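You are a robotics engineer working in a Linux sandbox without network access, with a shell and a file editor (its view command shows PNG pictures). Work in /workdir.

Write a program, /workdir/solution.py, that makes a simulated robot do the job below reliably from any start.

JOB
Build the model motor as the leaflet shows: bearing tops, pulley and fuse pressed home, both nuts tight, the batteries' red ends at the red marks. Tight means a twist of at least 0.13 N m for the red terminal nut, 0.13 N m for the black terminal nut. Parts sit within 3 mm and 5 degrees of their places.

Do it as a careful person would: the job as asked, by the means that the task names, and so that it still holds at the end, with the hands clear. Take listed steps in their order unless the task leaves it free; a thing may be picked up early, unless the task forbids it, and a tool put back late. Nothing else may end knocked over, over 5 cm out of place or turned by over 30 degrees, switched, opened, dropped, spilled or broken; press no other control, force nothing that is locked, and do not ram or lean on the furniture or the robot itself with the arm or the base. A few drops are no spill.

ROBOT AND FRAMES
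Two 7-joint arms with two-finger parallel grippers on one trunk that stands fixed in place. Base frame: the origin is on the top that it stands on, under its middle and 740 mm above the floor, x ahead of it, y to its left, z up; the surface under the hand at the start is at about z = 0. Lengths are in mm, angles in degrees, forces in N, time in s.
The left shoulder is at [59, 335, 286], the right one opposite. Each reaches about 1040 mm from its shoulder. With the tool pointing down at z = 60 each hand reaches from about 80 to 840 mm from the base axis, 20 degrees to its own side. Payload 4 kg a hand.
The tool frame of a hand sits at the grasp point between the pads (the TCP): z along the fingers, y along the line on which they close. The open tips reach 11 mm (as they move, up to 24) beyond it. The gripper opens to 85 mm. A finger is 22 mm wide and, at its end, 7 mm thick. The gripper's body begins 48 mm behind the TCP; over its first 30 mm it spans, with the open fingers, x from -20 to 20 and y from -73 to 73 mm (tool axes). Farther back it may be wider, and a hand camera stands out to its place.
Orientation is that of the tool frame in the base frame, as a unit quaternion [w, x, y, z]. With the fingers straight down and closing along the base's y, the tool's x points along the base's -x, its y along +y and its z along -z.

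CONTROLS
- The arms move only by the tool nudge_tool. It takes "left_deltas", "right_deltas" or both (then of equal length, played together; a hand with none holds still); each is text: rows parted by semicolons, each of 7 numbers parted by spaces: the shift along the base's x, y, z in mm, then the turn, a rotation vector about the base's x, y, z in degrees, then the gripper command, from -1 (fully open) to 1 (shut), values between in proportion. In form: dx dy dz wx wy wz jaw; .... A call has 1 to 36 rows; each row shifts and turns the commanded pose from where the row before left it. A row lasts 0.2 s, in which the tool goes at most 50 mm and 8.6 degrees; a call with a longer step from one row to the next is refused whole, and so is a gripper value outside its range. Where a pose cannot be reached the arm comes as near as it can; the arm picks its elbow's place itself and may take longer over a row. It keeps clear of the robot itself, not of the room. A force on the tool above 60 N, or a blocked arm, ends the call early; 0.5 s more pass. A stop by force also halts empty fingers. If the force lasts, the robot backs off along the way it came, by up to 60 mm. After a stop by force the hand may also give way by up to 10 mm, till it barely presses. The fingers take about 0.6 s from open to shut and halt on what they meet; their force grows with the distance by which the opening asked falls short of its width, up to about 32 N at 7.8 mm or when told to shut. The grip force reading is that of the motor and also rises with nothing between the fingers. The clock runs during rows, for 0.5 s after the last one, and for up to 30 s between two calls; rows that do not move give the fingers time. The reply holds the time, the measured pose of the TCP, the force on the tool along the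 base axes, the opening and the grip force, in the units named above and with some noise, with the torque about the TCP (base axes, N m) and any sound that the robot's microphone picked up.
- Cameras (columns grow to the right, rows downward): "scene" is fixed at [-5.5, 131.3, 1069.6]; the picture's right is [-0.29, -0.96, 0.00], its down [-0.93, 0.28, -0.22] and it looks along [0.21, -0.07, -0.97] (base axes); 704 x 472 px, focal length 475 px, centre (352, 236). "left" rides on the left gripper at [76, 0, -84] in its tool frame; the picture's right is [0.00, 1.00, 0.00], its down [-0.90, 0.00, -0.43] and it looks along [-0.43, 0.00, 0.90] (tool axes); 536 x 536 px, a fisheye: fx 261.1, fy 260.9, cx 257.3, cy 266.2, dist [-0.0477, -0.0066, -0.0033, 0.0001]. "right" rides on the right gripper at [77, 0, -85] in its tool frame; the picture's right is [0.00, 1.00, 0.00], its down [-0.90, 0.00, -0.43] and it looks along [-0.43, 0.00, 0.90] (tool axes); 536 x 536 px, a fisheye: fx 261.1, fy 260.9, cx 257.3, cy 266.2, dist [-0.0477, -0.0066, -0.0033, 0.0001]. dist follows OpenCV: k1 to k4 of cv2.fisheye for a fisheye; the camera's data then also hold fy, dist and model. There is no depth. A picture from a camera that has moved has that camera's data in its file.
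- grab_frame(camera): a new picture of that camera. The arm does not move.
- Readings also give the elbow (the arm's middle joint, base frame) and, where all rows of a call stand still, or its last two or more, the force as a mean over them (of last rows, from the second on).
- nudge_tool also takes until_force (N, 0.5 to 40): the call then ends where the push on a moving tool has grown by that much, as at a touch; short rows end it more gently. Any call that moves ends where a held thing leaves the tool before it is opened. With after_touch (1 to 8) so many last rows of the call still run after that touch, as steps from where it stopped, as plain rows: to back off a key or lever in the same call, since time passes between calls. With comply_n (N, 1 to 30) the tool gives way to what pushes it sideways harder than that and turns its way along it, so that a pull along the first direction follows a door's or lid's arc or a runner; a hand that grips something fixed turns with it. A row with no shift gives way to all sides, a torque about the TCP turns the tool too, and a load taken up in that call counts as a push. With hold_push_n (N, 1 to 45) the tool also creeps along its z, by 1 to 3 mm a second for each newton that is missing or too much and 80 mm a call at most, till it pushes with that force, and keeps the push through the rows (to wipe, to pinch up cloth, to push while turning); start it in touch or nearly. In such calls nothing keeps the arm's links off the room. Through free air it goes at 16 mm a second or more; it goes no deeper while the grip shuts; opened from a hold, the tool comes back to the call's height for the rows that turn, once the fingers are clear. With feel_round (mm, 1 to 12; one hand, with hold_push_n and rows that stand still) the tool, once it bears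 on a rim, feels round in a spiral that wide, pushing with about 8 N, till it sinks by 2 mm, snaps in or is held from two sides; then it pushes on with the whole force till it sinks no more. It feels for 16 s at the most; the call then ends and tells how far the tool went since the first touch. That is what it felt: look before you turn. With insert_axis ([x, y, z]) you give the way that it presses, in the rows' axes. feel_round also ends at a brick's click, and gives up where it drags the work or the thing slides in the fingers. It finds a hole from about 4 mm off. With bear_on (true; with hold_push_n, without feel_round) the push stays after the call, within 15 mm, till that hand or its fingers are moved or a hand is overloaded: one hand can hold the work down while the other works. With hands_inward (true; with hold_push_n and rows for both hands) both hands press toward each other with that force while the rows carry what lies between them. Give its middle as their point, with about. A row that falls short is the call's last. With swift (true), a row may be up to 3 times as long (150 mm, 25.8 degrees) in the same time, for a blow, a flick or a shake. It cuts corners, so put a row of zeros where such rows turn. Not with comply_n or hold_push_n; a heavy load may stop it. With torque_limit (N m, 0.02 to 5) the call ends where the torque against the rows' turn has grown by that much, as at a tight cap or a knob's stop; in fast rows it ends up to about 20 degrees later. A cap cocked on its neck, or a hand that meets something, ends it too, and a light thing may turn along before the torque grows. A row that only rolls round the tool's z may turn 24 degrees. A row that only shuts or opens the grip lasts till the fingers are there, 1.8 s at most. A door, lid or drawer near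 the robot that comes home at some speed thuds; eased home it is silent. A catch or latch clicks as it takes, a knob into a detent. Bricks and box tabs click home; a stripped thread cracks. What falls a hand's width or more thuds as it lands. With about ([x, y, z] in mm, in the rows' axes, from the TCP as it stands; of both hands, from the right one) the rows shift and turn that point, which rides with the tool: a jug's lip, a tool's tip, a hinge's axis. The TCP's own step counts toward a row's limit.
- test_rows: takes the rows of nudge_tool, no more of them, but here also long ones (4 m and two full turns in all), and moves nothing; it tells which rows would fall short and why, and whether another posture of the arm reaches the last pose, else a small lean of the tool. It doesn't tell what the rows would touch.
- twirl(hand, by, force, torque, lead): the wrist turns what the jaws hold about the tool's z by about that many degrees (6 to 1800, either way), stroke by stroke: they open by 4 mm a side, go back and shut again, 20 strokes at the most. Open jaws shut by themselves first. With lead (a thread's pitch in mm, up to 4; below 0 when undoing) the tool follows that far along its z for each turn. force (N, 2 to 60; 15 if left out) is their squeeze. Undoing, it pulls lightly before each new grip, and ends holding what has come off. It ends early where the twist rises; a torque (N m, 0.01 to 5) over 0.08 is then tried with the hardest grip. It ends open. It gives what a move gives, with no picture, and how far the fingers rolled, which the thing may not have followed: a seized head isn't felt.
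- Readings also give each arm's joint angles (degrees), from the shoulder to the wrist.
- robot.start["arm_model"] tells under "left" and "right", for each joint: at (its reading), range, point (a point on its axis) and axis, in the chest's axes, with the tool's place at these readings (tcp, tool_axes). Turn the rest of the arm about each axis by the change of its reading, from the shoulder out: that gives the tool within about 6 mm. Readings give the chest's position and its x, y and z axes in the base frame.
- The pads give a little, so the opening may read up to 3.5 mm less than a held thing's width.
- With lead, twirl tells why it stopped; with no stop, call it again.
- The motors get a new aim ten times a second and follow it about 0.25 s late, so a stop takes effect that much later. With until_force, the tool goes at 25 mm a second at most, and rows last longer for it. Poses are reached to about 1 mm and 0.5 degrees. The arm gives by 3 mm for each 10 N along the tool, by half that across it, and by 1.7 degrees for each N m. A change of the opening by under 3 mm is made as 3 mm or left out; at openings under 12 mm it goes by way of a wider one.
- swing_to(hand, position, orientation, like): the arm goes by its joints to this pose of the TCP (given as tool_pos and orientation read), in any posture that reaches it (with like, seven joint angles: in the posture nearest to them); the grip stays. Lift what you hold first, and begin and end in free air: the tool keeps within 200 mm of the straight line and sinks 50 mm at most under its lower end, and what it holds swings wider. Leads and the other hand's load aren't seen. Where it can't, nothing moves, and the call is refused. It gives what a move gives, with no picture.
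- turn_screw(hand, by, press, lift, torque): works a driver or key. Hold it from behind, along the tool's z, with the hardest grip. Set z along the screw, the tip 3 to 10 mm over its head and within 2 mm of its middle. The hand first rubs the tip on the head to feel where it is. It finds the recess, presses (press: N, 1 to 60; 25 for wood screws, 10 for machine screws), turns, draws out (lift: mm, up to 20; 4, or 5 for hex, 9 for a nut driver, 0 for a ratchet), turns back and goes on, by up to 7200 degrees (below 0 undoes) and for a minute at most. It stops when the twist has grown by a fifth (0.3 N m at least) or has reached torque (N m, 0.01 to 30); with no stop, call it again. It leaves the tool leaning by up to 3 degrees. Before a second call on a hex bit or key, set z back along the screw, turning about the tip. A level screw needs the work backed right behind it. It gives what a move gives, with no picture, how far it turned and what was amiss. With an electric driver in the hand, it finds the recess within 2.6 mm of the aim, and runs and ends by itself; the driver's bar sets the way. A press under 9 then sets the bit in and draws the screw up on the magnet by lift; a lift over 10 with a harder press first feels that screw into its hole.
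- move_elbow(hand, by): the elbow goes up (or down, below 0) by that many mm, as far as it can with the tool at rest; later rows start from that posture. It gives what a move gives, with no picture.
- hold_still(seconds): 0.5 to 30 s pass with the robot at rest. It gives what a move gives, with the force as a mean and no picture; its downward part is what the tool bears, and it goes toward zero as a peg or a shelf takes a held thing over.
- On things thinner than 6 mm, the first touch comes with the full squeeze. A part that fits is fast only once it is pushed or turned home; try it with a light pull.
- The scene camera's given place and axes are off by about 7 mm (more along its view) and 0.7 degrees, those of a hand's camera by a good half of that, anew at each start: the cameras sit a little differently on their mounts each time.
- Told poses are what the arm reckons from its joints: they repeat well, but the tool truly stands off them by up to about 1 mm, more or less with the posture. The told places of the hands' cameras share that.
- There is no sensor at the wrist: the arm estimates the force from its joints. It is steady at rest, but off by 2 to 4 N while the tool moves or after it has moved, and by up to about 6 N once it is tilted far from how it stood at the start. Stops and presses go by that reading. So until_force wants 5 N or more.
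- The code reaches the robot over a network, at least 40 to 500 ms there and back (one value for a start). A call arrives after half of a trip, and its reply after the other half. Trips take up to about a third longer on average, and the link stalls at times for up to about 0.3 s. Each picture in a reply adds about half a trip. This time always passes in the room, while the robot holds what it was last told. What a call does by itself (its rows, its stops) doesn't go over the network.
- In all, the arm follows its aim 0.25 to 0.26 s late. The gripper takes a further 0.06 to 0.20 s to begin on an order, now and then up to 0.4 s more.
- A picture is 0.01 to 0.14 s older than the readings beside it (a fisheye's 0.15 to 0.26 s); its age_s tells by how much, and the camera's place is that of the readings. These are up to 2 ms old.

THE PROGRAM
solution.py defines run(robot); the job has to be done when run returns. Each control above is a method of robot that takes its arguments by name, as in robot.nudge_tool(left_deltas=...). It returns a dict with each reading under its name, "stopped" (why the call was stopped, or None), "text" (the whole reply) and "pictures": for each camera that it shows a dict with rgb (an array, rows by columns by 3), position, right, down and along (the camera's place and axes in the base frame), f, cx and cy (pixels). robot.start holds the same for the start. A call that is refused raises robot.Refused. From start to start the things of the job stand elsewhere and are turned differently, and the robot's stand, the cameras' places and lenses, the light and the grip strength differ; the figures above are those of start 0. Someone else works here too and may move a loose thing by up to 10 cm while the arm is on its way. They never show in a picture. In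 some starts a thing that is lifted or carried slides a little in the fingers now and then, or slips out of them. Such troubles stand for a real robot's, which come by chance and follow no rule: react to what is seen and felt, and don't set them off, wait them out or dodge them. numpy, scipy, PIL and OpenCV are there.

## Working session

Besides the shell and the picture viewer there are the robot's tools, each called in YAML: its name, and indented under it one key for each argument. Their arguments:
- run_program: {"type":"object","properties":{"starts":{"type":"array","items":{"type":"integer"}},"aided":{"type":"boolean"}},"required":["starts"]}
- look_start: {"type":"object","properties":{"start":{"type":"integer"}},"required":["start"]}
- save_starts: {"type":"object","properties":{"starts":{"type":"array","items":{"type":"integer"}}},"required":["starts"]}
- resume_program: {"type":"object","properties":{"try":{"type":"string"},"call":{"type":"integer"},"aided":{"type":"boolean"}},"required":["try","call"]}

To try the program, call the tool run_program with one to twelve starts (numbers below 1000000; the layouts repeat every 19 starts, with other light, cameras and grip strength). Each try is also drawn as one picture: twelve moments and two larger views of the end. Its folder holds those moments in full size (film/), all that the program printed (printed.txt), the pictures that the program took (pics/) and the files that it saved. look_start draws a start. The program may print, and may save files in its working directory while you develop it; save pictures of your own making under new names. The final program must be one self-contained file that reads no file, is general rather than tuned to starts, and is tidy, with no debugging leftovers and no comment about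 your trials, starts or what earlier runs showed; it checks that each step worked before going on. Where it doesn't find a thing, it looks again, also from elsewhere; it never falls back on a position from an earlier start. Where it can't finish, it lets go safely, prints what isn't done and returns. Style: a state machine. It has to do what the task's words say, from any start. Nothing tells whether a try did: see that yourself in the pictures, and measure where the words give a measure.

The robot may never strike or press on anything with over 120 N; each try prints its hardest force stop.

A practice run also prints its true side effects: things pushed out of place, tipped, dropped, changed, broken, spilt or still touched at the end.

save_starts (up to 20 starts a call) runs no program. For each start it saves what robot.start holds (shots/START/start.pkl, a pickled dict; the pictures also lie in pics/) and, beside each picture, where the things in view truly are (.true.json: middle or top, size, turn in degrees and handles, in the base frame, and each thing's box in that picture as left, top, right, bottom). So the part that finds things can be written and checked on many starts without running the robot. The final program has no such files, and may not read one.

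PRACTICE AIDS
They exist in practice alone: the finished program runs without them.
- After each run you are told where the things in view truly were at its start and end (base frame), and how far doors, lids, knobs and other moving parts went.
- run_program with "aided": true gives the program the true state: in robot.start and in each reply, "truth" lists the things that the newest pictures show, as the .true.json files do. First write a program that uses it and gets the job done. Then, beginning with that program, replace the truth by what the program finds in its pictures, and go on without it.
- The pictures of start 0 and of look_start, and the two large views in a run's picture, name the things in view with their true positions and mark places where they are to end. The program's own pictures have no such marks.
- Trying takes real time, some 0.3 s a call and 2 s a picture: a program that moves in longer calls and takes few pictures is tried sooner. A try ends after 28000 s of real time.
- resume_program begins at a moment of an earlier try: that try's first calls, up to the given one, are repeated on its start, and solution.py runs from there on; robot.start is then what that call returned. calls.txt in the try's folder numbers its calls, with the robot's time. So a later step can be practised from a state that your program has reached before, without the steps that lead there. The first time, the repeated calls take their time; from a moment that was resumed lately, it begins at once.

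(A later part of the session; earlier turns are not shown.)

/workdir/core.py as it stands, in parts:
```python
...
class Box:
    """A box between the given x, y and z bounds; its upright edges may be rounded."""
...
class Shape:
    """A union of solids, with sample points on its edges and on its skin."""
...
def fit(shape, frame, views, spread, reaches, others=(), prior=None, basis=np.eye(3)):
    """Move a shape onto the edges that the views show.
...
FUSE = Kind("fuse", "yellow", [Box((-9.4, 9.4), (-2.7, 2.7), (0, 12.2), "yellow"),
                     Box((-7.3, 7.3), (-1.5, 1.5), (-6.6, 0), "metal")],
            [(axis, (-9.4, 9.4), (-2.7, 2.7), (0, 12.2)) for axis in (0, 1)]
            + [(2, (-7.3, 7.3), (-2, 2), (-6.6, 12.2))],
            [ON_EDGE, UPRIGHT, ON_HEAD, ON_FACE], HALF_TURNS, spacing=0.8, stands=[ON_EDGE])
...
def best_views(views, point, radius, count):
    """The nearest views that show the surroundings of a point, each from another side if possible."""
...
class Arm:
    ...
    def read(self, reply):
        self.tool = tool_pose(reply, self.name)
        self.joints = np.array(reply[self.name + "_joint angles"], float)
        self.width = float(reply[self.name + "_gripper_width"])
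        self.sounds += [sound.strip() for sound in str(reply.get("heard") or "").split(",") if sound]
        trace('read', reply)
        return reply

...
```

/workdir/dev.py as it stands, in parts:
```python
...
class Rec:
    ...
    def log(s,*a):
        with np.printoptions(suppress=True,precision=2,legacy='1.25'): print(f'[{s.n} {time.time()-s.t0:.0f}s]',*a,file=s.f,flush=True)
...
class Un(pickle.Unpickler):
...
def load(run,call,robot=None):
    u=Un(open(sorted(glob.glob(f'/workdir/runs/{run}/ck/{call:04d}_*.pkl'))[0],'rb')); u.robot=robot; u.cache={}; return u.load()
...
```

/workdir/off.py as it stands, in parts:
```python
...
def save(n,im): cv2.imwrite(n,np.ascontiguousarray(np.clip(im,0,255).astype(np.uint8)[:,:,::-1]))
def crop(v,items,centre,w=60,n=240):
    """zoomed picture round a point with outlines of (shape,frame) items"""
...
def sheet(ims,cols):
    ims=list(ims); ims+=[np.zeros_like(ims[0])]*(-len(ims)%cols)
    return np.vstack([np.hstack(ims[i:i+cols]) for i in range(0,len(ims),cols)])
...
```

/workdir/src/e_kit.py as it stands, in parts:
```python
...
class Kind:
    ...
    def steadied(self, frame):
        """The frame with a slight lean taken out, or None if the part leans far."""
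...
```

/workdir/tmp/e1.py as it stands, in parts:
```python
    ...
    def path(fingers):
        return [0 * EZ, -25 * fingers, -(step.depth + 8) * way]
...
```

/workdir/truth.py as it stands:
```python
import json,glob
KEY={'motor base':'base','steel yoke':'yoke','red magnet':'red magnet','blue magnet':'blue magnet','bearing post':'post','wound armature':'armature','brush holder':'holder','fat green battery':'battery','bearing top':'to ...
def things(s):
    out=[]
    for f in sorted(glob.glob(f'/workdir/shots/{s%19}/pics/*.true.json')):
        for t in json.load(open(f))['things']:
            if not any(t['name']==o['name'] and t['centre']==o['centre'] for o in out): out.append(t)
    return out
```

```bash
cd /workdir && sed -n 260,520p src/k_job.py
```

```text
                    for rest in [part.frame[:3, :3]] + part.kind.stands for spot in bench.free_spots(part, 6))
        stand, self.spot = self.spot or next(filter(None, map(self.stand_at, stations)), None), None
        if stand is None:
            raise Trouble("there is no free spot to set the part down")
        self.regrasps[self.step.name] += 1
        self.room.travel(arm, self.room.raised(arm, stand.frame @ inverse(self.held)), stand.joints)
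        self.check_hold(arm.look())
        tool = stand.frame @ inverse(self.held)
        arm.slide(shifted(tool, 22 * EZ))
        arm.probe(shifted(tool, -4 * EZ))
        part.frame = arm.tool @ self.held
        trace('set', part.kind.foot(part.frame))
        bench.loose.append(Part(part.kind, shifted(part.frame, -part.kind.foot(part.frame) * EZ), trust=1.15))
        self.let_go(stand.opening)
        return self.choose

    def let_go(self, opening):
        arm = self.plan.arm
        arm.open_to(opening)
        arm.load, self.held, self.hints = NOTHING, None, []
        with suppress(Trouble):
            arm.slide(backed(arm.tool, 25), 6)

    # Putting it in place

    def insert(self):
        """Slide the part in, feeling for the opening if it lands on the rim."""
        arm, step, way = self.plan.arm, self.step, self.bench.way(self.step)
        if not self.observe():
            raise Trouble("the base is not to be seen")
        arm.slide(shifted(self.seated(), -way * (step.depth + 3)), 2)
        trace('lined', np.round(arm.tool[:3, 3] - self.seated()[:3, 3] + way * (step.depth + 3), 2))
        self.sounds.clear()
        method = {"pinch": self.thread_on, "tighten": self.start_nut}.get(step.finish, self.lower_in)
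        if not method(arm, way):
            arm.slide(shifted(arm.tool, -way * (step.depth + 8)), 3)
            raise Trouble("the part would not go in")
        if "snap" in self.sounds:
            self.fast.add(step.name)
        self.last_seen = arm.tool @ self.held
        self.bench.built[step.name] = step.seat
        self.let_go(max(self.plan.place.opening, arm.width))
        return self.verify

    def shortfall(self, expected):
        """How far the held part is from its seat; if that is not as expected, it may have slid."""
        arm, way = self.plan.arm, self.bench.way(self.step)
        excess = (self.seated() - arm.tool)[:3, 3] @ way - expected
        if not -3 < excess < LANDED or not self.holds():
            self.check_hold(arm.look(), -EZ * np.sign(excess))
        trace('short', round((self.seated() - arm.tool)[:3, 3] @ way, 1), 'of', self.step.depth, np.round((arm.tool - self.seated())[:2, 3], 2))
        return (self.seated() - arm.tool)[:3, 3] @ way

    def lower_in(self, arm, way):
        step = self.step
        arm.probe(shifted(self.seated(), way * (-step.drop or 3)), 1.5)
        short = self.shortfall(step.drop)
        for spiral, enough in ((2.5, step.drop + LANDED), (4, max(step.depth - 3.5, step.drop + LANDED))):
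            if short > enough and "snap" not in self.sounds:
                arm.nudge([np.zeros(6)] * 3, hold_push_n=PRESS if step.finish else 8, feel_round=spiral,
                          insert_axis=way.tolist())
                short = self.shortfall(step.drop)
        if "snap" in self.sounds:
            return True
        if not -4 < short < max(min(step.depth - 3, 7), step.drop + LANDED):
            return False
        if step.finish == "press":
            arm.probe(shifted(arm.tool, 24 * way), force=PRESS)
        return True

    def thread_on(self, arm, way):
        """Slide the pulley over the shaft's end with a push too light to move the base."""
        step, bend = self.step, np.zeros(3)
        across = np.array([np.cross(way, EZ), EZ])
        for offset in ((0, 0), (0, 0), (0, 1), (0, -1), (1, 0), (-1, 0), (0, 2), (0, -2), (1.5, 1.5), (-1.5, 1.5),
                       (1.5, -1.5), (-1.5, -1.5)):
            line = shifted(self.seated(), bend + offset @ across)
            arm.slide(shifted(line, -way * (step.depth + 3)), 2)
            arm.probe(shifted(line, -way * step.drop))
            miss = arm.tool[:3, 3] - line[:3, 3]
            trace('short', round(-miss @ way, 1), 'of', step.depth, offset, np.round(across @ miss, 2))
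            if -miss @ way < 5.5:
                return True
            if self.shortfall(0) < step.depth - 2.5:
                bend += offset @ across + miss - way * (miss @ way)
        return False

    def start_nut(self, arm, way):
        """Stand the nut on its stud and give it its first turn; one that finds no thread is upside down."""
        arm.probe(shifted(self.seated(), way))
        short = self.shortfall(self.step.depth)
        if short < 1:
            middle = pose(self.part.kind.shape.middle)
            flip = middle @ pose(rotation=ON_HEAD) @ inverse(middle)
            self.held, self.part.frame = self.held @ flip, self.part.frame @ flip
        if not 1 <= short < self.step.depth + 6:
            return False
        arm.twirl(360)
        return True

    def verify(self):
        """See from two sides, and in doubt from two more, that the step's part is in its seat."""
        bench, step = self.bench, self.step
        part, views = bench.placed(step), []
        top = np.array([*part.middle[:2], part.cloud[:, 2].max()])
        for _ in range(2):
            views = bench.look_twice(top, 160, views, bench.blockers(step)[1:] if top[2] < 50 else None)
            if not bench.track_base(views):
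                bench.regain_base()
            seated, found = bench.check(step, views, self.last_seen, self.is_done(step))
            if seated:
                return self.choose
        del bench.built[step.name]
        self.fast.discard(step.name)
        self.hints = [part.middle]
        if found.support > 0.45:
            bench.loose.append(Part(step.kind, found.frame, SURE))
        raise Trouble("the part is not in its seat")

    # Making it fast

    def bring_hand(self, stances, width):
        """Bring the handiest hand over the best of some tool poses, given in the base's frame."""
        bench, options = self.bench, []
        tools = [bench.base.frame @ stance for stance in stances]
        obstacles = bench.obstacles(tools[0][:3, 3], 230, self.step)
        clear = [min(hand_clearance(shifted(tool, z * EZ), width, obstacles) for z in (0, 15)) for tool in tools]
        for arm in self.arms:
            options += [(cost + self.room.is_parked(arm) / 2 - min(room, 6) / 3, arm, stance, joints)
                        for stance, room, joints, cost in zip(stances, clear, *self.room.postures(arm, tools))
                        if room > 0.5 and np.isfinite(cost)]
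        if not options:
            raise Trouble("no hand can get at the part")
        _, arm, stance, joints = min(options, key=lambda option: option[0])
        self.room.rise(arm)
        arm.open_to(max(width, 60))
        self.room.travel(arm, self.room.raised(arm, bench.base.frame @ stance), joints)
        if not bench.track_base([arm.look()]):
            bench.regain_base()
            raise Trouble("the base has been moved")
        arm.open_to(width)
        self.last_seen = bench.goal(self.step)
        return arm, bench.base.frame @ stance

    def press(self):
        """Press the part home with the tips of the shut fingers."""
        step = self.step
        place = [*self.bench.built[step.name][:2, 3], step.seat[2, 3] + step.kind.shape.high[2] + fingertip(0)]
        arm, tool = self.bring_hand([pose(place, downward(yaw)) for yaw in range(0, 360, 30)], 0)
        arm.slide(shifted(tool, 10 * EZ), 12)
        pressed = arm.probe(shifted(tool, -18 * EZ), force=PRESS)
        trace('pressed', pressed, arm.tool[2, 3] - tool[2, 3])
        arm.slide(shifted(tool, 25 * EZ), 8)
        if not pressed:
            raise Trouble("the fingertips met nothing")
        self.fast.add(step.name)
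        return self.verify

    def pinch(self):
        """Squeeze the pulley home against the end of the commutator, so that the posts bear no load."""
        x, y, _ = apply(self.bench.built["armature"], (46.2 + HUB_SPAN / 2, 0, 0))
        stances = [pose((x, y + side * (PAD_HALF_WIDTH + 5.3), AXIS_Z - 7 + fingertip(HUB_SPAN)), downward(yaw))
                   for side in BOTH for yaw in (90, 270)]
        arm, tool = self.bring_hand(stances, HUB_SPAN + 14)
        outward = unit(np.cross(self.bench.way(self.step), EZ))
        outward *= np.sign(outward @ (tool[:3, 3] - self.last_seen[:3, 3]))
        for aside in (0, 0.8, 1.6):
            arm.slide(shifted(tool, 28 * EZ + aside * outward), 12)
            arm.probe(shifted(tool, aside * outward), 2.0)
            trace('pinch', aside, arm.tool[2, 3] - tool[2, 3], (arm.tool[:3, 3] - tool[:3, 3]) @ outward)
            if arm.tool[2, 3] < tool[2, 3] + 3:
                arm.open_to(HUB_SPAN - 9)
                break
        span = arm.width
        trace('span', span)
        arm.open_to(HUB_SPAN + 14)
        arm.slide(shifted(arm.tool, 35 * EZ), 8)
        if "snap" not in self.sounds and abs(span - HUB_SPAN) > 0.8:
            self.failures[self.step.name] += 1
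        else:
            self.fast.add(self.step.name)
        if self.failures[self.step.name] >= ATTEMPTS:
            raise Trouble("the pulley would not go home")
        return self.verify

    def tighten(self):
        """Run the nut down till it resists, and again to prove that it turns no further."""
        step = self.step
        place = [*step.seat[:2, 3], step.seat[2, 3] + 4.5 + fingertip(18)]
        arm, tool = self.bring_hand([pose(place, downward(yaw)) for yaw in range(0, 360, 30)], 28)
        arm.slide(shifted(tool, 22 * EZ), 12)
        arm.probe(tool, 2.0)
        for _ in range(6 if arm.tool[2, 3] < tool[2, 3] + 4 else 0):
            rolled, resisted = arm.twirl(1800)
            if resisted and rolled < 20:
                self.fast.add(step.name)
                break
        arm.slide(shifted(arm.tool, 30 * EZ), 8)
        if step.name not in self.fast:
            self.failures[step.name] += 2
        if self.failures[step.name] >= ATTEMPTS:
            raise Trouble("the nut would not come tight")
        return self.verify

    # Troubles and the end

    def recover(self):
        """Lift the hands clear; go on with a part that is still held, else take stock again."""
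        if self.held is not None and not self.holds():
            self.plan.arm.load, self.held = NOTHING, None
        for arm in self.arms:
            self.room.rise(arm)
        if not all(arm.calibrated for arm in self.arms):
            return self.survey
        if self.held is None:
            return self.take_stock
        return self.set_down

    def inspect(self):
        """Look the whole motor over; any step that is found amiss is taken up again."""
        bench, views = self.bench, []
        for _ in range(4):
            views += filter(None, [bench.look_at(bench.base.middle, 200, rotations=ALL_ROUND, unlike=views)])
        if not views or not bench.track_base(views):
            bench.regain_base()
            raise Trouble("the base has been moved")
        for step in STEPS:
            self.step, self.last_seen = step, bench.placed(step).frame
            if not bench.check(step, views, self.last_seen, True)[0]:
                self.verify()
        return self.finish

    def finish(self):
        """Let go of anything still held, take the hands away, and say what is not done."""
        with suppress(Trouble):
            if self.holds():
                self.set_down()
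        for arm in self.arms:
            with suppress(Trouble):
                if len(arm.load):
                    arm.probe(shifted(arm.tool, -EZ * (arm.lowest(arm.tool) + 3)), 8)
                    self.let_go(min(self.plan.width + 10, FULL_OPENING))
            with suppress(Trouble):
                self.room.park(arm)
        undone = [step.name for step in STEPS if not self.is_done(step)]
        print("Not done: " + ", ".join(undone) if undone else "The motor is built.")


def run(robot):
    job = Job(robot)
    job.run(job.survey)
```

```bash
cd /workdir && ./sl 022_start20 fuse | head -70; echo ------; ./sl 022_start36 fuse | head -60
```

```text
697 check black nut [(0.74, 0.1), (0.76, 0.9), (0.76, 0.7)] [ 0. 0. -0.1]
706 refind (0.84, ([456.1, 376.3, 8.5]), ([1.4, 2.6]), 5.7)
706 plan left 2.27 18.8 33 [0, 0] [ 1.7 -22.7 2.8] STAGE
712 refind (0.82, ([456.1, 376.2, 8.3]), ([0.5, 2.4]), 5.4)
712 == pick fuse
716 touched [-0.9 -0.1 2. ] 6.10 4.91
718 closed 19.5 18.79 [-0.8 0. 1.1]
720 grasp 0.79 [-1. -0.23 -0. ]
721 == set_down fuse
725 hold 0.79 0.78 0.50 0.41 0.37 0.34 0.29 -0.0
727 set 0.15
740 refind (1.01, ([449.5, 113.1, 3.8]), ([1.5, 1.5]), 1.0)
740 plan left 2.23 18.8 33 [0, 0] [ -0. -22.7 2.8] STAGE
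746 refind (1.01, ([449.5, 113.1, 3.8]), ([1. , 1.5]), 1.0)
746 == pick fuse
750 touched [-0.5 -0.1 2. ] 6.13 -0.00
752 closed 19.5 18.79 [-0.3 -0.3 1.2]
754 grasp 0.66 [-0.22 -0.13 0. ]
755 == set_down fuse
759 hold 0.82 0.53 0.53 0.44 0.40 0.35 0.31 0.0
761 set 0.31
774 refind (0.99, ([449.6, 112.1, 3.7]), ([1. , 1.8]), 0.8)
774 plan left 2.23 18.8 33 [0, 0] [ -0. -22.7 2.8] STAGE
780 refind (0.97, ([449.6, 112.4, 3.3]), ([0.6, 0.8]), 0.5)
780 == pick fuse
784 touched [-0.5 -0.9 2.2] 6.31 -0.27
786 closed 19.5 18.79 [-0.3 -1.2 1. ]
788 grasp 0.76 [-0.49 -0.14 -0. ]
789 == set_down fuse
793 hold 0.81 0.49 0.47 0.44 0.39 0.35 0.30 -0.0
795 set 0.07
808 refind (1.01, ([449.9, 113.3, 3.5]), ([1.1, 0.9]), 0.6)
808 plan left 2.23 18.8 33 [0, 0] [ -0. -22.7 2.8] STAGE
814 refind (0.98, ([450. , 113.2, 3.9]), ([1.2, 0.7]), 1.1)
814 == pick fuse
818 touched [-0. -0.4 2. ] 6.08 0.06
820 closed 19.5 18.79 [ 0.3 -0.6 1.1]
822 grasp 0.74 [-0.11 -0.14 0. ]
823 == set_down fuse
827 hold 0.83 0.52 0.49 0.44 0.39 0.35 0.30 -0.1
829 set 0.28
842 refind (1.0, ([450.1, 112.4, 3.7]), ([1.1, 1.3]), 0.8)
842 plan left 2.23 18.8 33 [0, 0] [ -0. -22.7 2.8] STAGE
848 refind (1.0, ([450.1, 112.4, 3.7]), ([0.9, 1.2]), 0.8)
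848 == pick fuse
852 touched [0.5 0.2 2.1] 6.23 -0.09
854 closed 19.5 18.79 [0.3 0.1 1.2]
856 grasp 0.74 [-0.07 -0.16 0. ]
857 == set_down fuse
861 hold 0.84 0.52 0.48 0.44 0.39 0.34 0.30 -0.1
863 set 0.26
876 refind (1.01, ([450.4, 112.9, 3.2]), ([0.5, 1.4]), 0.2)
876 plan left 2.23 18.8 33 [0, 0] [ -0. -22.7 2.8] STAGE
882 refind (0.97, ([450.5, 112.8, 3.3]), ([0.6, 0.3]), 0.6)
882 == pick fuse
886 touched [ 0.4 -0.3 1.9] 6.07 -0.01
888 closed 19.5 18.79 [ 0.1 -0.6 0.9]
890 grasp 0.77 [-1.23 -0.11 -0.01]
891 == set_down fuse
895 hold 0.78 0.50 0.45 0.43 0.39 0.34 0.30 -0.0
897 set -0.11
910 refind (1.0, ([449.6, 113.5, 4.1]), ([1.5, 0.8]), 1.3)
910 plan left 2.23 18.8 33 [0, 0] [ -0. -22.7 2.8] STAGE
916 refind (1.0, ([449.6, 113.5, 4.1]), ([1.3, 0.3]), 1.3)
916 == pick fuse
920 touched [-0.8 0.2 2.1] 6.22 -0.10
922 closed 19.5 18.79 [-1.1 0.2 1.1]
924 grasp 0.87 [-0.45 -0.17 -0. ]
925 == set_down fuse
929 hold 0.82 0.82 0.51 0.43 0.38 0.34 0.30 -0.0
------
710 check black nut [(0.62, 0.2), (0.66, 1.3), (0.67, 1.6)] [-0.2 0.1 0. ]
719 refind (0.88, ([381.4, 294.1, 8.1]), ([0.6, 1.2]), 5.1)
719 plan left 2.27 18.8 33 [0, 0] [ 0. 22.7 7.7] STAGE
726 refind (0.88, ([381.4, 294.1, 8.1]), ([0.3, 2. ]), 5.1)
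726 == pick fuse
730 touched [-0.5 0.4 2.1] 6.12 5.01
732 closed 18.7 18.8 [-0.5 0.4 1.2]
734 grasp 0.78 [-0.99 -0.08 -0.01]
735 == set_down fuse
739 hold 0.79 0.19 0.27 0.26 0.24 0.06 0.03 -0.0
741 set 0.17
749 refind (0.97, ([389.4, -87.9, 4.4]), ([1.6, 4.5]), 1.3)
749 plan left 5.32 18.8 33 [52, 38] [ 0. -21.5 21.6] 
756 refind (0.98, ([389.5, -88.1, 4.3]), ([3.4, 1.3]), 1.4)
756 == pick fuse
760 touched [-1.7 0.5 0.6] 5.70 0.54
762 closed 19.1 18.8 [-0.9 0.6 -0. ]
764 grasp 0.76 [ 0.75 -0.11 0.01]
770 hold 0.70 0.30 0.30 0.30 0.29 0.27 0.39 0.1
774 hold 0.75 0.42 0.33 0.33 0.13 0.32 0.47 0.1
774 base 0.49 [ 0.41 -0.5 0.28] 1.2
774 base 0.49 [ 0.47 -0.56 0.32] 1.3
774 TROUBLE the base is not to be seen
775 == set_down fuse
778 hold 0.92 0.94 0.94 0.17 0.13 0.08 0.07 0.0
780 set 1.76
789 refind (1.01, ([386.6, 44.1, 4.9]), ([1.8, 3.5]), 2.0)
789 plan left 5.21 18.8 33 [60, 30] [ 0. -19.7 22.6] 
796 refind (1.01, ([386.7, 44. , 3.8]), ([4. , 1.1]), 1.0)
796 plan left 5.33 18.8 33 [60, 30] [ 0. -20.1 23.2] 
801 refind (1.02, ([386.7, 44. , 3.8]), ([0.9, 0.4]), 1.1)
801 == pick fuse
805 touched [-1.6 0.5 0.4] 6.10 0.21
807 closed 18.7 18.8 [-0.6 0.2 -0.2]
809 grasp 0.73 [-0.18 -0.14 -0.01]
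815 hold 0.90 0.32 0.38 0.37 0.20 0.19 0.44 -0.0
818 hold 0.89 0.36 0.25 0.28 0.31 0.30 0.32 -0.0
819 lined [ 0.47 -0.75 0.16]
822 hold 0.63 0.40 0.02 0.01 0.05 0.05 0.71 14.2
822 short -8.7 of 6.6 [-0.14 -0.12]
823 TROUBLE the part would not go in
824 == set_down fuse
828 hold 0.28 0.26 0.26 0.25 0.01 0.07 0.09 0.0
830 set 0.66
844 refind (0.39, ([378.1, 30.4, 2.7]), ([ 21.6, 166.8]), -0.5)
844 TROUBLE the part is not where it was
865 refind (0.9, ([379.1, 31.4, 4. ]), ([0.5, 3.4]), 0.8)
865 plan left 5.29 18.8 33 [52, 37] [ 0. -21.5 21.6] 
872 refind (0.87, ([379.3, 31.5, 4. ]), ([3.8, 0.5]), 1.2)
872 plan left 5.61 18.8 33 [52, 37] [ 0. -21.4 24. ] 
877 refind (0.89, ([379.1, 31.4, 3.4]), ([0.6, 1.9]), 0.5)
877 == pick fuse
881 touched [-1. 0.6 0.5] 3.82 0.18
883 closed 0.0 18.8 [ 0.1 0.6 -0.2]
885 TROUBLE the fingers did not close on the part
892 refind (0.0, ([379.4, 31.3, 2.9]), ([0.3, 0.2]), 0.1)
892 TROUBLE the part is not where it was
917 refind (0.86, ([353.1, -40.2, 3.9]), ([1.2, 3. ]), 1.2)
917 plan left 2.27 18.8 33 [0, 0] [ -1.7 -22.7 2.8] STAGE
923 refind (0.86, ([353.1, -40.2, 3.9]), ([1.2, 0.4]), 1.2)
```

```bash
cd /workdir && grep -n "TROUBLE" runs/022_start25/log.txt | cut -c1-200; cat tmp/j.py tmp/pr.py tmp/calls.py tmp/zw.py
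```

```text
562:[695 977s] TROUBLE the right arm fell 69 mm short: stopped in row 5 (right hand): the arm was blocked (upper arm on something outside); the commanded pose is now the measured one
607:[723 1076s] TROUBLE there is no free way for the left arm
771:[926 1588s] TROUBLE the part would not go in
from off import *
for a in sys.argv[1:]:
    run,lo,hi=a.split(':'); R={x[3]:x for x in recs(run) if len(x)>3}
    for n in range(int(lo),int(hi)+1):
        x=R[n]; r=x[2]
        if 'left_tool_pos' not in r: continue
        arm=x[1].get('hand') or ('left' if 'left_deltas' in x[1] else 'right'); t=tool_pose(r,arm)
        print(n,x[0],arm,np.round(t[:3,3]),'z',np.round(t[:3,2],2),'q',np.round(r[arm+'_joint angles']),'elbow',np.round(r[arm+'_elbow']),'F',r[arm+'_wrist_force'],[l for l in r['text'].splitlines() if 'short' in l or 'limit' in l or 'reach' in l or 'clear' in l])
from off import *
import dev
core.trace=lambda *a: print('  ',*a) if a[0]!='part' else None
for a in sys.argv[1:]:
    run,call=a.split(':'); job,name=dev.load(run,int(call)); print(a,name,job.step.name); t0=time.time(); job.part.trust=1
    try: job.refind(); print('   up',np.round(job.part.frame[:3,2],2)); job.prepare()
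    except Trouble as e: print(e)
    print('   time',round(time.time()-t0,1))
from off import *
R=recs(sys.argv[1]); a,b=int(sys.argv[2]),int(sys.argv[3])
skip=('text','pictures','truth','chest position','chest axes','time_s','stopped')
for r in R:
    if len(r)>3 and a<=r[3]<=b:
        k=r[1]; hands=[h for h in ('left','right') if h+'_deltas' in k or k.get('hand')==h]
        arg={x:(v if not x.endswith('deltas') else f"{v.count(';')+1}x[{v.split(';')[0]}]") for x,v in k.items() if x not in('like','orientation','position','insert_axis')}
        q=r[2]; print(r[3],q.get('time_s'),r[0],arg)
        for h in hands: print('     ',q[h+'_tool_pos'],'F',q[h+'_wrist_force'],q.get(h+'_mean force',''),'T',q[h+'_ft_torque'],'w',q[h+'_gripper_width'],q[h+'_grasp_force'])
        ex={x:v for x,v in q.items() if x not in skip and not x.startswith(('left_','right_','left joints','right joints','stopped in'))}
        if ex or q['stopped']: print('     ',q['stopped'],ex)
        if len(sys.argv)>4:
            for t in q.get('truth',[]):
                if any(n in t['name'] for n in sys.argv[4:]): print('        ',t['name'],t['centre'],t['yaw'],t['tilt'],t['foot_top_z'])
# zoom at world points: run:call:x,y,z ... first arg width
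from off import *
sys.path.insert(0,'/workdir/tmp')
from zoom import load_view,job_at
w=float(sys.argv[1]); ims=[]
for a in sys.argv[2:]:
    run,call,c=a.split(':'); m=call[-1]=='m'; call=int(call.rstrip('m')); job=job_at(run,call); v=load_view(run,call,job)
    ims.append(label(crop(v,[b[:2] for b in job.bench.blockers()] if m else [],np.array(eval(c),float),w,360),a[4:]))
save('tmp/a.png',sheet(ims,min(4,len(ims))))
```

```bash
cd /workdir && ./lg 022_start25 670 724 "steady|base 0" | head -40; ./py tmp/j.py 022_start25:688:697; echo; ./lg 022_start36 940 1100 | head -40; echo; ./lg 022_start20 930 2000 | grep -v "refind\|grasp\|closed\|touched\|hold\|== \|stop \|first\|set " | tail -30
```

```text
672 check red nut [(0.72, 0.5), (0.73, 1.1), (0.73, 1.4)] [-0.3 -0.4 0.1]
672 == choose red nut
672 == sight black nut
682 refind (0.51, ([ 211.2, -432.8, 9.9]), ([3.6, 9.3]), 1.8)
682 T part err [ 1.4 -1.9 1. ] tilt 90 11
682 == prepare black nut
682 first 0.0 None
682 stop [0. 0. 1.] [387. 62. 0.] 1.08
682 stop [0. 0. 1.] [414. -67. 0.] 1.08
682 stop [0. 0. 1.] [ 126. -118. 0.] 1.08
682 first 1.88 2.36
682 first 1.88 None
682 first 1.88 None
682 plan right 2.36 18.6 33 [19, 30] [-3.5 0. 29.2] STAGE
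682 == approach black nut
688 refind (0.52, ([ 211.4, -432.9, 9.9]), ([0.1, 0.6]), 1.7)
688 T part err [-1.7 -1.6 -1.8] tilt 90 0
688 == prepare black nut
688 first 0.0 None
688 stop [0. 0. 1.] [387. 62. 0.] 1.08
688 stop [0. 0. 1.] [414. -67. 0.] 1.08
688 stop [0. 0. 1.] [ 126. -118. 0.] 1.08
688 first 1.88 2.32
688 first 1.88 None
688 first 1.88 None
688 plan right 2.32 18.6 33 [15, 15] [-1. 0. 28.8] STAGE
688 == approach black nut
693 refind (0.6, ([ 210.3, -431. , 9.4]), ([13.3, 99.2]), -0.0)
693 T part err [0.1 0. 0.3] tilt 90 90
693 == pick black nut
695 TROUBLE the right arm fell 69 mm short: stopped in row 5 (right hand): the arm was blocked (upper arm on something outside); the commanded pose is now the measured on
695 == recover black nut
696 == take_stock black nut
696 stock [] []
696 == choose black nut
696 == sight black nut
707 refind (0.65, ([ 210.3, -431. , 9.7]), ([0.4, 0.8]), 0.4)
707 T part err [0.1 0.2 0.4] tilt 90 90
707 == prepare black nut
707 first 0.0 None
689 nudge_tool right [ 223. -440.  141.] z [-0.27  0.16 -0.95] q [-73.  24. -51. 128.  18.  57. 159.] elbow [ 102. -490.  673.] F [-0.7, 1.2, 0.9] []
690 swing_to right [ 214. -443.  140.] z [-0.12  0.23 -0.97] q [-89.  21. -56. 132.  13.  50. 143.] elbow [  55. -474.  681.] F [-0.4, 0.1, -0.1] []
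691 nudge_tool right [ 214. -444.   72.] z [-0.13  0.22 -0.97] q [-76.  32. -43. 137.  26.  36. 131.] elbow [ 104. -543.  646.] F [0.7, -0.2, 0.4] []
692 hold_still right [ 214. -444.   72.] z [-0.13  0.22 -0.97] q [-76.  32. -43. 137.  26.  36. 131.] elbow [ 104. -541.  647.] F [0.2, 0.5, 0.3] []
694 nudge_tool right [ 214. -444.   72.] z [-0.13  0.22 -0.97] q [-76.  32. -43. 137.  26.  36. 131.] elbow [ 104. -542.  647.] F [0.1, 0.3, 0.3] []
695 nudge_tool right [ 207. -452.   60.] z [-0.05  0.52 -0.86] q [-92.  46. -45. 128.  19.  45. 144.] elbow [  42. -629.  582.] F [-0.9, -0.9, 1.1] []
696 nudge_tool right [ 208. -450.  143.] z [-0.05  0.52 -0.86] q [-100.   35.  -56.  125.    9.   60.  148.] elbow [  10. -560.  635.] F [-0.5, 0.8, 0.2] []
697 nudge_tool right [ 208. -451.  143.] z [-0.05  0.52 -0.85] q [-100.   35.  -56.  125.    9.   60.  148.] elbow [  10. -561.  634.] F [-0.4, 0.9, 0.0] []

948 stock [] []
958 refind (0.76, ([ 405.6, -107.3, 4.3]), ([0.6, 2.1]), 1.4)
958 first 0.0 None
958 stop [0. 1. 0.] [387. 44. 0.] 5.4
958 stop [0. 1. 0.] [387. 44. 0.] 6.3
958 stop [0. 1. 0.] [390. -88. 0.] 5.27
958 stop [0. 1. 0.] [390. -88. 0.] 5.27
958 stop [0. 1. 0.] [ 258. -118. 0.] 5.27
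958 stop [0. 1. 0.] [ 258. -118. 0.] 5.28
958 first 10.07 2.84
958 first 10.07 2.56
958 first 10.07 2.33
958 first 10.08 None
958 first 10.2 None
958 first 12.3 None
958 plan left 2.33 18.8 33 [0, 0] [ 0. 22.7 6.1] STAGE
964 refind (0.76, ([ 405.6, -107.3, 4.3]), ([1.5, 1.3]), 1.4)
964 == pick fuse
968 touched [ 0.5 -0.2 1.9] 5.90 0.26
970 closed 19.1 18.8 [ 0.4 -0.2 1. ]
972 grasp 0.56 [0.4 0.09 0. ]
973 == set_down fuse
977 hold 0.71 0.14 0.08 0.06 0.24 0.23 0.22 -0.1
979 set 0.15
988 refind (0.92, ([ 258.7, -118.6, 5.5]), ([2.5, 5.6]), 2.4)
988 first 0.0 5.44
988 plan left 5.44 18.8 33 [45, 45] [ 0. -23. 20.2] 
995 refind (1.0, ([ 258.5, -118.7, 3.4]), ([4.4, 0.9]), 0.6)
995 first 0.0 5.44
995 plan left 5.44 18.8 33 [45, 45] [ 0. -23. 20.2] 
1000 refind (0.99, ([ 258.3, -118.6, 2.4]), ([0.6, 1.9]), -0.4)
1000 == pick fuse
1004 touched [-1.4 0.1 0.2] 4.26 0.23
1006 closed 18.7 18.8 [-0.6 -0. -0.2]
1008 grasp 0.81 [ 0.59 -0.02 0.01]
1013 hold 0.74 0.30 0.15 0.19 0.32 0.32 0.30 -0.1
1016 hold 0.76 0.24 0.41 0.29 0.18 0.56 0.55 -0.1
1017 lined [ 0.33 -0.48 -1.21]
1020 hold 0.75 0.12 0.03 0.03 0.02 0.01 0.50 -0.1
1020 short 5.8 of 6.6 [0.23 0.13]

1112 stock [] []
1122 plan left 2.23 18.8 33 [0, 0] [ -0. -22.7 2.8] STAGE
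1156 plan left 2.23 18.8 33 [0, 0] [ -0. -22.7 2.8] STAGE
1190 plan left 2.23 18.8 33 [0, 0] [ -0. -22.7 2.8] STAGE
1224 plan left 2.23 18.8 33 [0, 0] [ -0. -22.7 2.8] STAGE
1258 plan left 2.23 18.8 33 [0, 0] [ -0. -22.7 2.8] STAGE
1292 plan left 2.23 18.8 33 [0, 0] [ -0. -22.7 2.8] STAGE
1326 plan left 2.23 18.8 33 [0, 0] [ -0. -22.7 2.8] STAGE
1360 plan left 2.23 18.8 33 [0, 0] [ -0. -22.7 2.8] STAGE
1394 plan left 2.23 18.8 33 [0, 0] [ -0. -22.7 2.8] STAGE
1429 plan left 2.23 18.8 33 [0, 0] [ -0. -22.7 2.8] STAGE
1463 plan left 2.23 18.8 33 [0, 0] [ -0. -22.7 2.8] STAGE
1497 plan left 2.23 18.8 33 [0, 0] [ -0. -22.7 2.8] STAGE
1531 plan left 2.23 18.8 33 [0, 0] [ -0. -22.7 2.8] STAGE
1565 plan left 2.23 18.8 33 [0, 0] [ -0. -22.7 2.8] STAGE
1599 plan left 2.23 18.8 33 [0, 0] [ -0. -22.7 2.8] STAGE
1633 plan left 2.23 18.8 33 [0, 0] [ -0. -22.7 2.8] STAGE
1667 plan left 2.23 18.8 33 [0, 0] [ -0. -22.7 2.8] STAGE
1701 plan left 2.23 18.8 33 [0, 0] [ -0. -22.7 2.8] STAGE
1735 plan left 2.23 18.8 33 [0, 0] [ -0. -22.7 2.8] STAGE
1755 TROUBLE the left arm fell 1 mm short: stopped in row 4 (left hand): the held thing left the tool; the commanded pose is now the measured one
1756 stock [] ['fuse']
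1771 stock [] []
1781 plan left 2.29 18.8 33 [0, 0] [ -0. -22.7 2.8] STAGE
1815 plan left 2.23 18.8 33 [0, 0] [ -0. -22.7 2.8] STAGE
1849 plan left 2.23 18.8 33 [0, 0] [ -0. -22.7 2.8] STAGE
1883 plan left 2.23 18.8 33 [0, 0] [ -0. -22.7 2.8] STAGE
1918 plan left 2.23 18.8 33 [0, 0] [ -0. -22.7 2.8] STAGE
1952 plan left 2.23 18.8 33 [0, 0] [ -0. -22.7 2.8] STAGE
1986 plan left 2.23 18.8 33 [0, 0] [ -0. -22.7 2.8] STAGE
```

```bash
cd /workdir && ./lg 022_start36 1018 1100 | head -30; ./py tmp/j.py 022_start36:1009:1030; grep -n "TROUBLE" runs/022_start37/log.txt | cut -c1-220
```

```text
1020 hold 0.75 0.12 0.03 0.03 0.02 0.01 0.50 -0.1
1020 short 5.8 of 6.6 [0.23 0.13]
1021 HEARD snap
1023 hold 0.01 0.59 0.02 0.03 0.03 0.07 0.10 2.3
1023 short -3.1 of 6.6 [ 0.42 -1.6 ]
1025 == verify fuse
1026 TROUBLE the left arm fell 83 mm short: None
1027 TROUBLE the left arm fell 70 mm short: None
1028 TROUBLE the left arm fell 60 mm short: None
1029 TROUBLE the left arm fell 48 mm short: None
1029 == finish fuse
1009 nudge_tool left [ 241. -119.   50.] z [ 0.71 -0.   -0.71] q [  95.   50.    0.  106.   64.   52. -149.] elbow [ 38.   8. 556.] F [-1.3, -2.2, -3.4] []
1010 nudge_tool left [ 241. -118.  140.] z [ 0.71  0.   -0.71] q [  93.   39.   -2.  105.   58.   59. -137.] elbow [ 52.  65. 613.] F [0.1, -2.7, -2.7] []
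1011 swing_to left [280. -58. 143.] z [-0.05  0.7  -0.71] q [ 68.  60.  -1.  55.  13. 108.  16.] elbow [201.  -7. 495.] F [0.9, -0.6, -2.7] []
1012 hold_still right [ 325. -470.  330.] z [-0.    0.01 -1.  ] q [-13.  -1.  15. 104.   0.  78.  28.] elbow [  51. -334.  707.] F [1.6, -2.0, -0.1] []
1014 nudge_tool left [280. -58.  58.] z [-0.06  0.7  -0.71] q [ 68.  67.  -1.  56.  13. 100.  14.] elbow [210. -28. 449.] F [1.6, -1.5, -1.3] []
1015 hold_still right [ 325. -470.  330.] z [-0.    0.01 -1.  ] q [-13.  -1.  15. 104.   0.  78.  28.] elbow [  51. -334.  707.] F [1.7, -1.9, -0.2] []
1017 nudge_tool left [280. -58.  52.] z [-0.07  0.7  -0.71] q [ 68.  68.  -1.  55.  12. 101.  14.] elbow [214. -29. 443.] F [-0.7, -1.8, -0.4] []
1018 nudge_tool left [280. -58.  49.] z [-0.06  0.7  -0.71] q [ 68.  68.  -1.  56.  13. 100.  14.] elbow [213. -29. 443.] F [1.1, -0.8, -0.2] []
1019 hold_still right [ 325. -470.  330.] z [-0.    0.01 -1.  ] q [-13.  -1.  15. 104.   0.  78.  28.] elbow [  51. -334.  707.] F [1.7, -1.9, 0.0] []
1021 nudge_tool left [281. -61.  38.] z [-0.08  0.79 -0.6 ] q [ 69.  77.  -0.  43.  14. 111.  15.] elbow [212. -50. 382.] F [-0.3, -0.4, 0.2] []
1022 hold_still right [ 325. -470.  330.] z [-0.    0.01 -1.  ] q [-13.  -1.  15. 104.   0.  78.  28.] elbow [  51. -334.  707.] F [1.5, -2.1, -0.1] []
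1024 nudge_tool left [281. -61.  38.] z [-0.08  0.79 -0.6 ] q [ 69.  77.  -0.  43.  14. 111.  15.] elbow [212. -50. 382.] F [0.3, -1.3, -1.6] []
1025 nudge_tool left [283. -81.  53.] z [-0.07  0.79 -0.6 ] q [ 69.  79.   0.  35.  14. 118.  16.] elbow [210. -55. 366.] F [1.0, -0.1, -3.2] []
1026 nudge_tool left [283. -82.  74.] z [-0.07  0.79 -0.61] q [ 73.  77.  13.  36.   4. 118.  21.] elbow [186. -60. 382.] F [1.4, -2.1, -0.5] ['left hand out of reach, approached as far as the arm can: row 2 (row 2: joint 6 at its end (1 is at the shoulder); short by 20.0 mm and 1.0 degrees)']
1027 nudge_tool left [283. -83.  86.] z [-0.06  0.78 -0.62] q [ 73.  75.  13.  37.   4. 118.  22.] elbow [183. -58. 392.] F [1.8, -2.3, -1.4] ['left hand out of reach, approached as far as the arm can: row 1 (row 1: joint 6 at its end (1 is at the shoulder); short by 9.0 mm and 1.0 degrees)']
1028 nudge_tool left [283. -83.  94.] z [-0.06  0.78 -0.63] q [ 73.  74.  13.  38.   5. 117.  22.] elbow [182. -56. 401.] F [1.2, -2.2, -2.4] ['left hand out of reach, approached as far as the arm can: row 1 (row 1: joint 6 at its end (1 is at the shoulder); short by 14.0 mm and 1.0 degrees)']
1029 nudge_tool left [284. -84. 106.] z [-0.06  0.77 -0.64] q [ 73.  72.  13.  38.   5. 117.  22.] elbow [181. -53. 411.] F [1.0, -1.8, -1.1] ['left hand out of reach, approached as far as the arm can: row 1 (row 1: joint 6 at its end (1 is at the shoulder); short by 8.0 mm and 1.0 degrees)']
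1030 nudge_tool left [284. -85. 114.] z [-0.05  0.77 -0.64] q [ 74.  72.  17.  38.   3. 118.  24.] elbow [173. -54. 415.] F [1.4, -1.1, -2.0] ['left hand out of reach, approached as far as the arm can: row 1 (row 1: joint 6 at its end (1 is at the shoulder); short by 16.0 mm and 0.0 degrees)']
631:[847 1644s] TROUBLE the right arm fell 25 mm short: None
633:[848 1645s] TROUBLE the right arm fell 18 mm short: None
```

```bash
cd /workdir && cat off.py 2>/dev/null || cat tmp/off.py; grep -h -i -A12 '"name": "fuse"' shots/*/pics/*.true.json shots/*/*.true.json 2>/dev/null | head -30; ls runs | tail -20
```

```text
"""offline helpers"""
import sys,glob,pickle,time,os; sys.path.insert(0,'/workdir')
from core import *
import core
from dev import records
from truth import things,KEY
RUNS=[os.path.basename(d) for d in sorted(glob.glob('/workdir/runs/009_*')+glob.glob('/workdir/runs/010_*'))]
KINDS={'yoke':YOKE,'red magnet':RED_MAGNET,'blue magnet':BLUE_MAGNET,'post':POST,'armature':ARMATURE,'holder':HOLDER,'battery':BATTERY,'top':TOP,'pulley':PULLEY,'red nut':RED_NUT,'black nut':BLACK_NUT}
def recs(run):
    f=open(f'/workdir/runs/{run}/rec.pkl','rb'); out=[]
    while True:
        try: out.append(pickle.load(f))
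        except (EOFError,pickle.UnpicklingError): return out
def views(run,with_start=False):
    R=recs(run); st=R[0][2]; lens={n:Lens() for n in ('left','right','scene')}; out=[]; last=st
    mount={n:inverse(tool_pose(st,n))@camera_pose(st['pictures'][n]) for n in ('left','right')}
    for i,(name,k,r) in enumerate(R):
        if not isinstance(r,dict): continue
        if 'left_gripper_width' in r: last=r
        if name=='start' and not with_start: continue
        for cam,p in (r.get('pictures') or {}).items():
            if cam=='scene': v=View(p,lens[cam])
            else: v=View(p,lens[cam],[(hand_shape(round(last[cam+'_gripper_width'])),camera_pose(p)@inverse(mount[cam]),1.0)])
            v.name=cam; v.call=i; out.append(v)
    return out
def true_frame(t):
    if t['name']=='motor base': return pose((*t['centre'][:2],0),turn(EZ,t['yaw']))
    k=KINDS[KEY[t['name']]]; R=turn(EZ,t['yaw'])
    return pose(np.array(t['centre'])-R@k.shape.middle,R)
def save(n,im): cv2.imwrite(n,np.ascontiguousarray(np.clip(im,0,255).astype(np.uint8)[:,:,::-1]))
def crop(v,items,centre,w=60,n=240):
    """zoomed picture round a point with outlines of (shape,frame) items"""
    c=v.project(np.array(centre,float)); half=w/2*v.focal[0]/np.linalg.norm(np.array(centre)-v.eye); s=n/2/half
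    M=np.array([[s,0,n/2-s*c[0]],[0,s,n/2-s*c[1]]]); im=cv2.warpAffine(v.image,M,(n,n),flags=cv2.INTER_CUBIC).clip(0,255).astype(np.uint8)
    for j,(shape,frame) in enumerate(items):
        p=Contour(shape,frame,v).point
        if len(p):
            for q in (v.project(apply(frame,p))-c)*s+n/2: cv2.circle(im,(int(q[0]*16),int(q[1]*16)),10,[(255,0,255),(0,255,255),(255,255,0)][j%3],-1,cv2.LINE_AA,4)
    return im
def sheet(ims,cols):
    ims=list(ims); ims+=[np.zeros_like(ims[0])]*(-len(ims)%cols)
    return np.vstack([np.hstack(ims[i:i+cols]) for i in range(0,len(ims),cols)])
def label(im,t):
    im=np.ascontiguousarray(im); cv2.putText(im,t,(3,12),0,0.4,(0,0,0),3); cv2.putText(im,t,(3,12),0,0.4,(255,255,0),1); return im
def cviews(run):
    HE=pickle.load(open('/workdir/tmp/he.pkl','rb')); V=[v for v in views(run,True) if v.name!='scene']
    for v in V: v.lens.correction=HE[run,v.name]
    return V,HE[run,'left','base']
R10=[r for r in RUNS if r.startswith('010')]
018_start20
019_start19
019_start20
020_start19
020_start20
020_start28
021_start19
021_start20
021_start21
021_start22
021_start25
021_start33
022_start20
022_start21
022_start22
022_start25
022_start34
022_start35
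022_start36
022_start37
```

```bash
cd /workdir && cat > tmp/fu.py <<'E'
from off import *
import dev,re
from scipy.optimize import minimize
cases=[]
for d in sorted(glob.glob('runs/02[12]_*')):
    run=os.path.basename(d); L=open(d+'/log.txt').read().splitlines(); n=0
    for i,l in enumerate(L):
        if l.endswith('== pick fuse') and 'touched' in L[i+1] and n<4:
            call=int(l[1:].split()[0]); low=float(L[i+1].split()[-1])
            f=[x for x in sorted(glob.glob(f'{d}/ck/{call:04d}_*.pkl'))][-1]
            u=dev.Un(open(f,'rb')); u.robot=None; u.cache={}; job,name=u.load()
            sq=FUSE.steadied(job.part.frame)
            if sq is None or abs(sq[2,1])<0.9: continue
            cases.append((run,call,job.sights,sq,0 if low<2.5 else 5)); n+=1
print(len(cases))
def make(p):
    a,b,h,c,t,l=p
    return Shape([Box((-a,a),(-b,b),(0,h),'yellow'),Box((-c,c),(-t,t),(-l,0),'metal')],0.8)
def score(p,show=False):
    sh=make(p); out=[];fr=[]
    for run,call,V,sq,fl in cases:
        f=sq.copy(); f[2,3]=fl+p[1]
        V=best_views(V,f[:3,3],8,2)
        r=fit(sh,f,V,(2,2,0.12,0.05,0.05,4),(4,3,2,1.5)); out.append(r.support)
        if show:
            g=fit(sh,r.frame,V,(2,2,2,4,4,4),(2.5,2,1.5)); fr.append(g.frame[2,3]-p[1]-fl)
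    if show: print(np.round(out,2)); print(np.round(fr,1),np.mean(fr))
    return np.mean(out)
p=np.array([9.4,2.7,12.2,7.3,1.5,6.6]); best=score(p,True); print(best)
for step in (0.5,0.25):
  for it in range(2):
    for k in range(6):
        for s in (1,-1):
            while True:
                q=p.copy(); q[k]+=s*step
                if q[k]<0.2: break
                v=score(q)
                if v>best+0.001: best,p=v,q
                else: break
    print(np.round(p,2),round(best,3),flush=True)
score(p,True)
ims=[]
for run,call,V,sq,fl in cases[::max(1,len(cases)//6)][:6]:
    f=sq.copy(); f[2,3]=fl+p[1]; sh=make(p); V=best_views(V,f[:3,3],8,2); r=fit(sh,f,V,(2,2,0.12,0.05,0.05,4),(4,3,2,1.5))
    ims+=[crop(V[0],[],f[:3,3],40,300),crop(V[0],[(sh,r.frame)],f[:3,3],40,300)]
save('tmp/a.png',sheet(ims,4))
E
time ./py tmp/fu.py; grep -rl '"fuse' shots --include=*.true.json | head -3
```

```text
22
[0.51 0.55 0.55 0.51 0.86 0.82 0.82 0.78 0.67 0.78 0.82 0.73 0.76 0.84
 0.78 0.87 0.88 0.68 0.82 0.86 0.76 0.83]
[ 0.6  4.3  5.   5.5  0.5  1.1  0.6  1.2  1.3  1.1 -0.6  0.8  0.9  0.3
  1.6  0.4  0.3  1.6  1.1  0.6 -1.4  0.2] 1.2271939845081097
0.7484474100701576
[ 9.4  3.2 12.2  7.3  1.5  6.6] 0.758
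[ 9.4  3.2 12.2  7.3  1.5  6.6] 0.758
[ 9.4   2.95 12.2   7.3   1.75  6.35] 0.762
[ 9.4   2.95 12.2   7.3   1.75  6.35] 0.762
[0.51 0.59 0.58 0.56 0.86 0.84 0.8  0.8  0.71 0.8  0.77 0.78 0.76 0.84
 0.82 0.87 0.87 0.74 0.87 0.89 0.72 0.79]
[ 4.7  3.7  4.5  4.5 -0.   0.7  0.1  0.6  1.   0.6 -1.1  0.5  0.5 -0.
  1.2  0.1 -0.3  1.2  0.6  0.2 -1.9 -0.2] 0.9607149534807781
real	0m17.768s
user	0m16.880s
sys	0m0.251s
```

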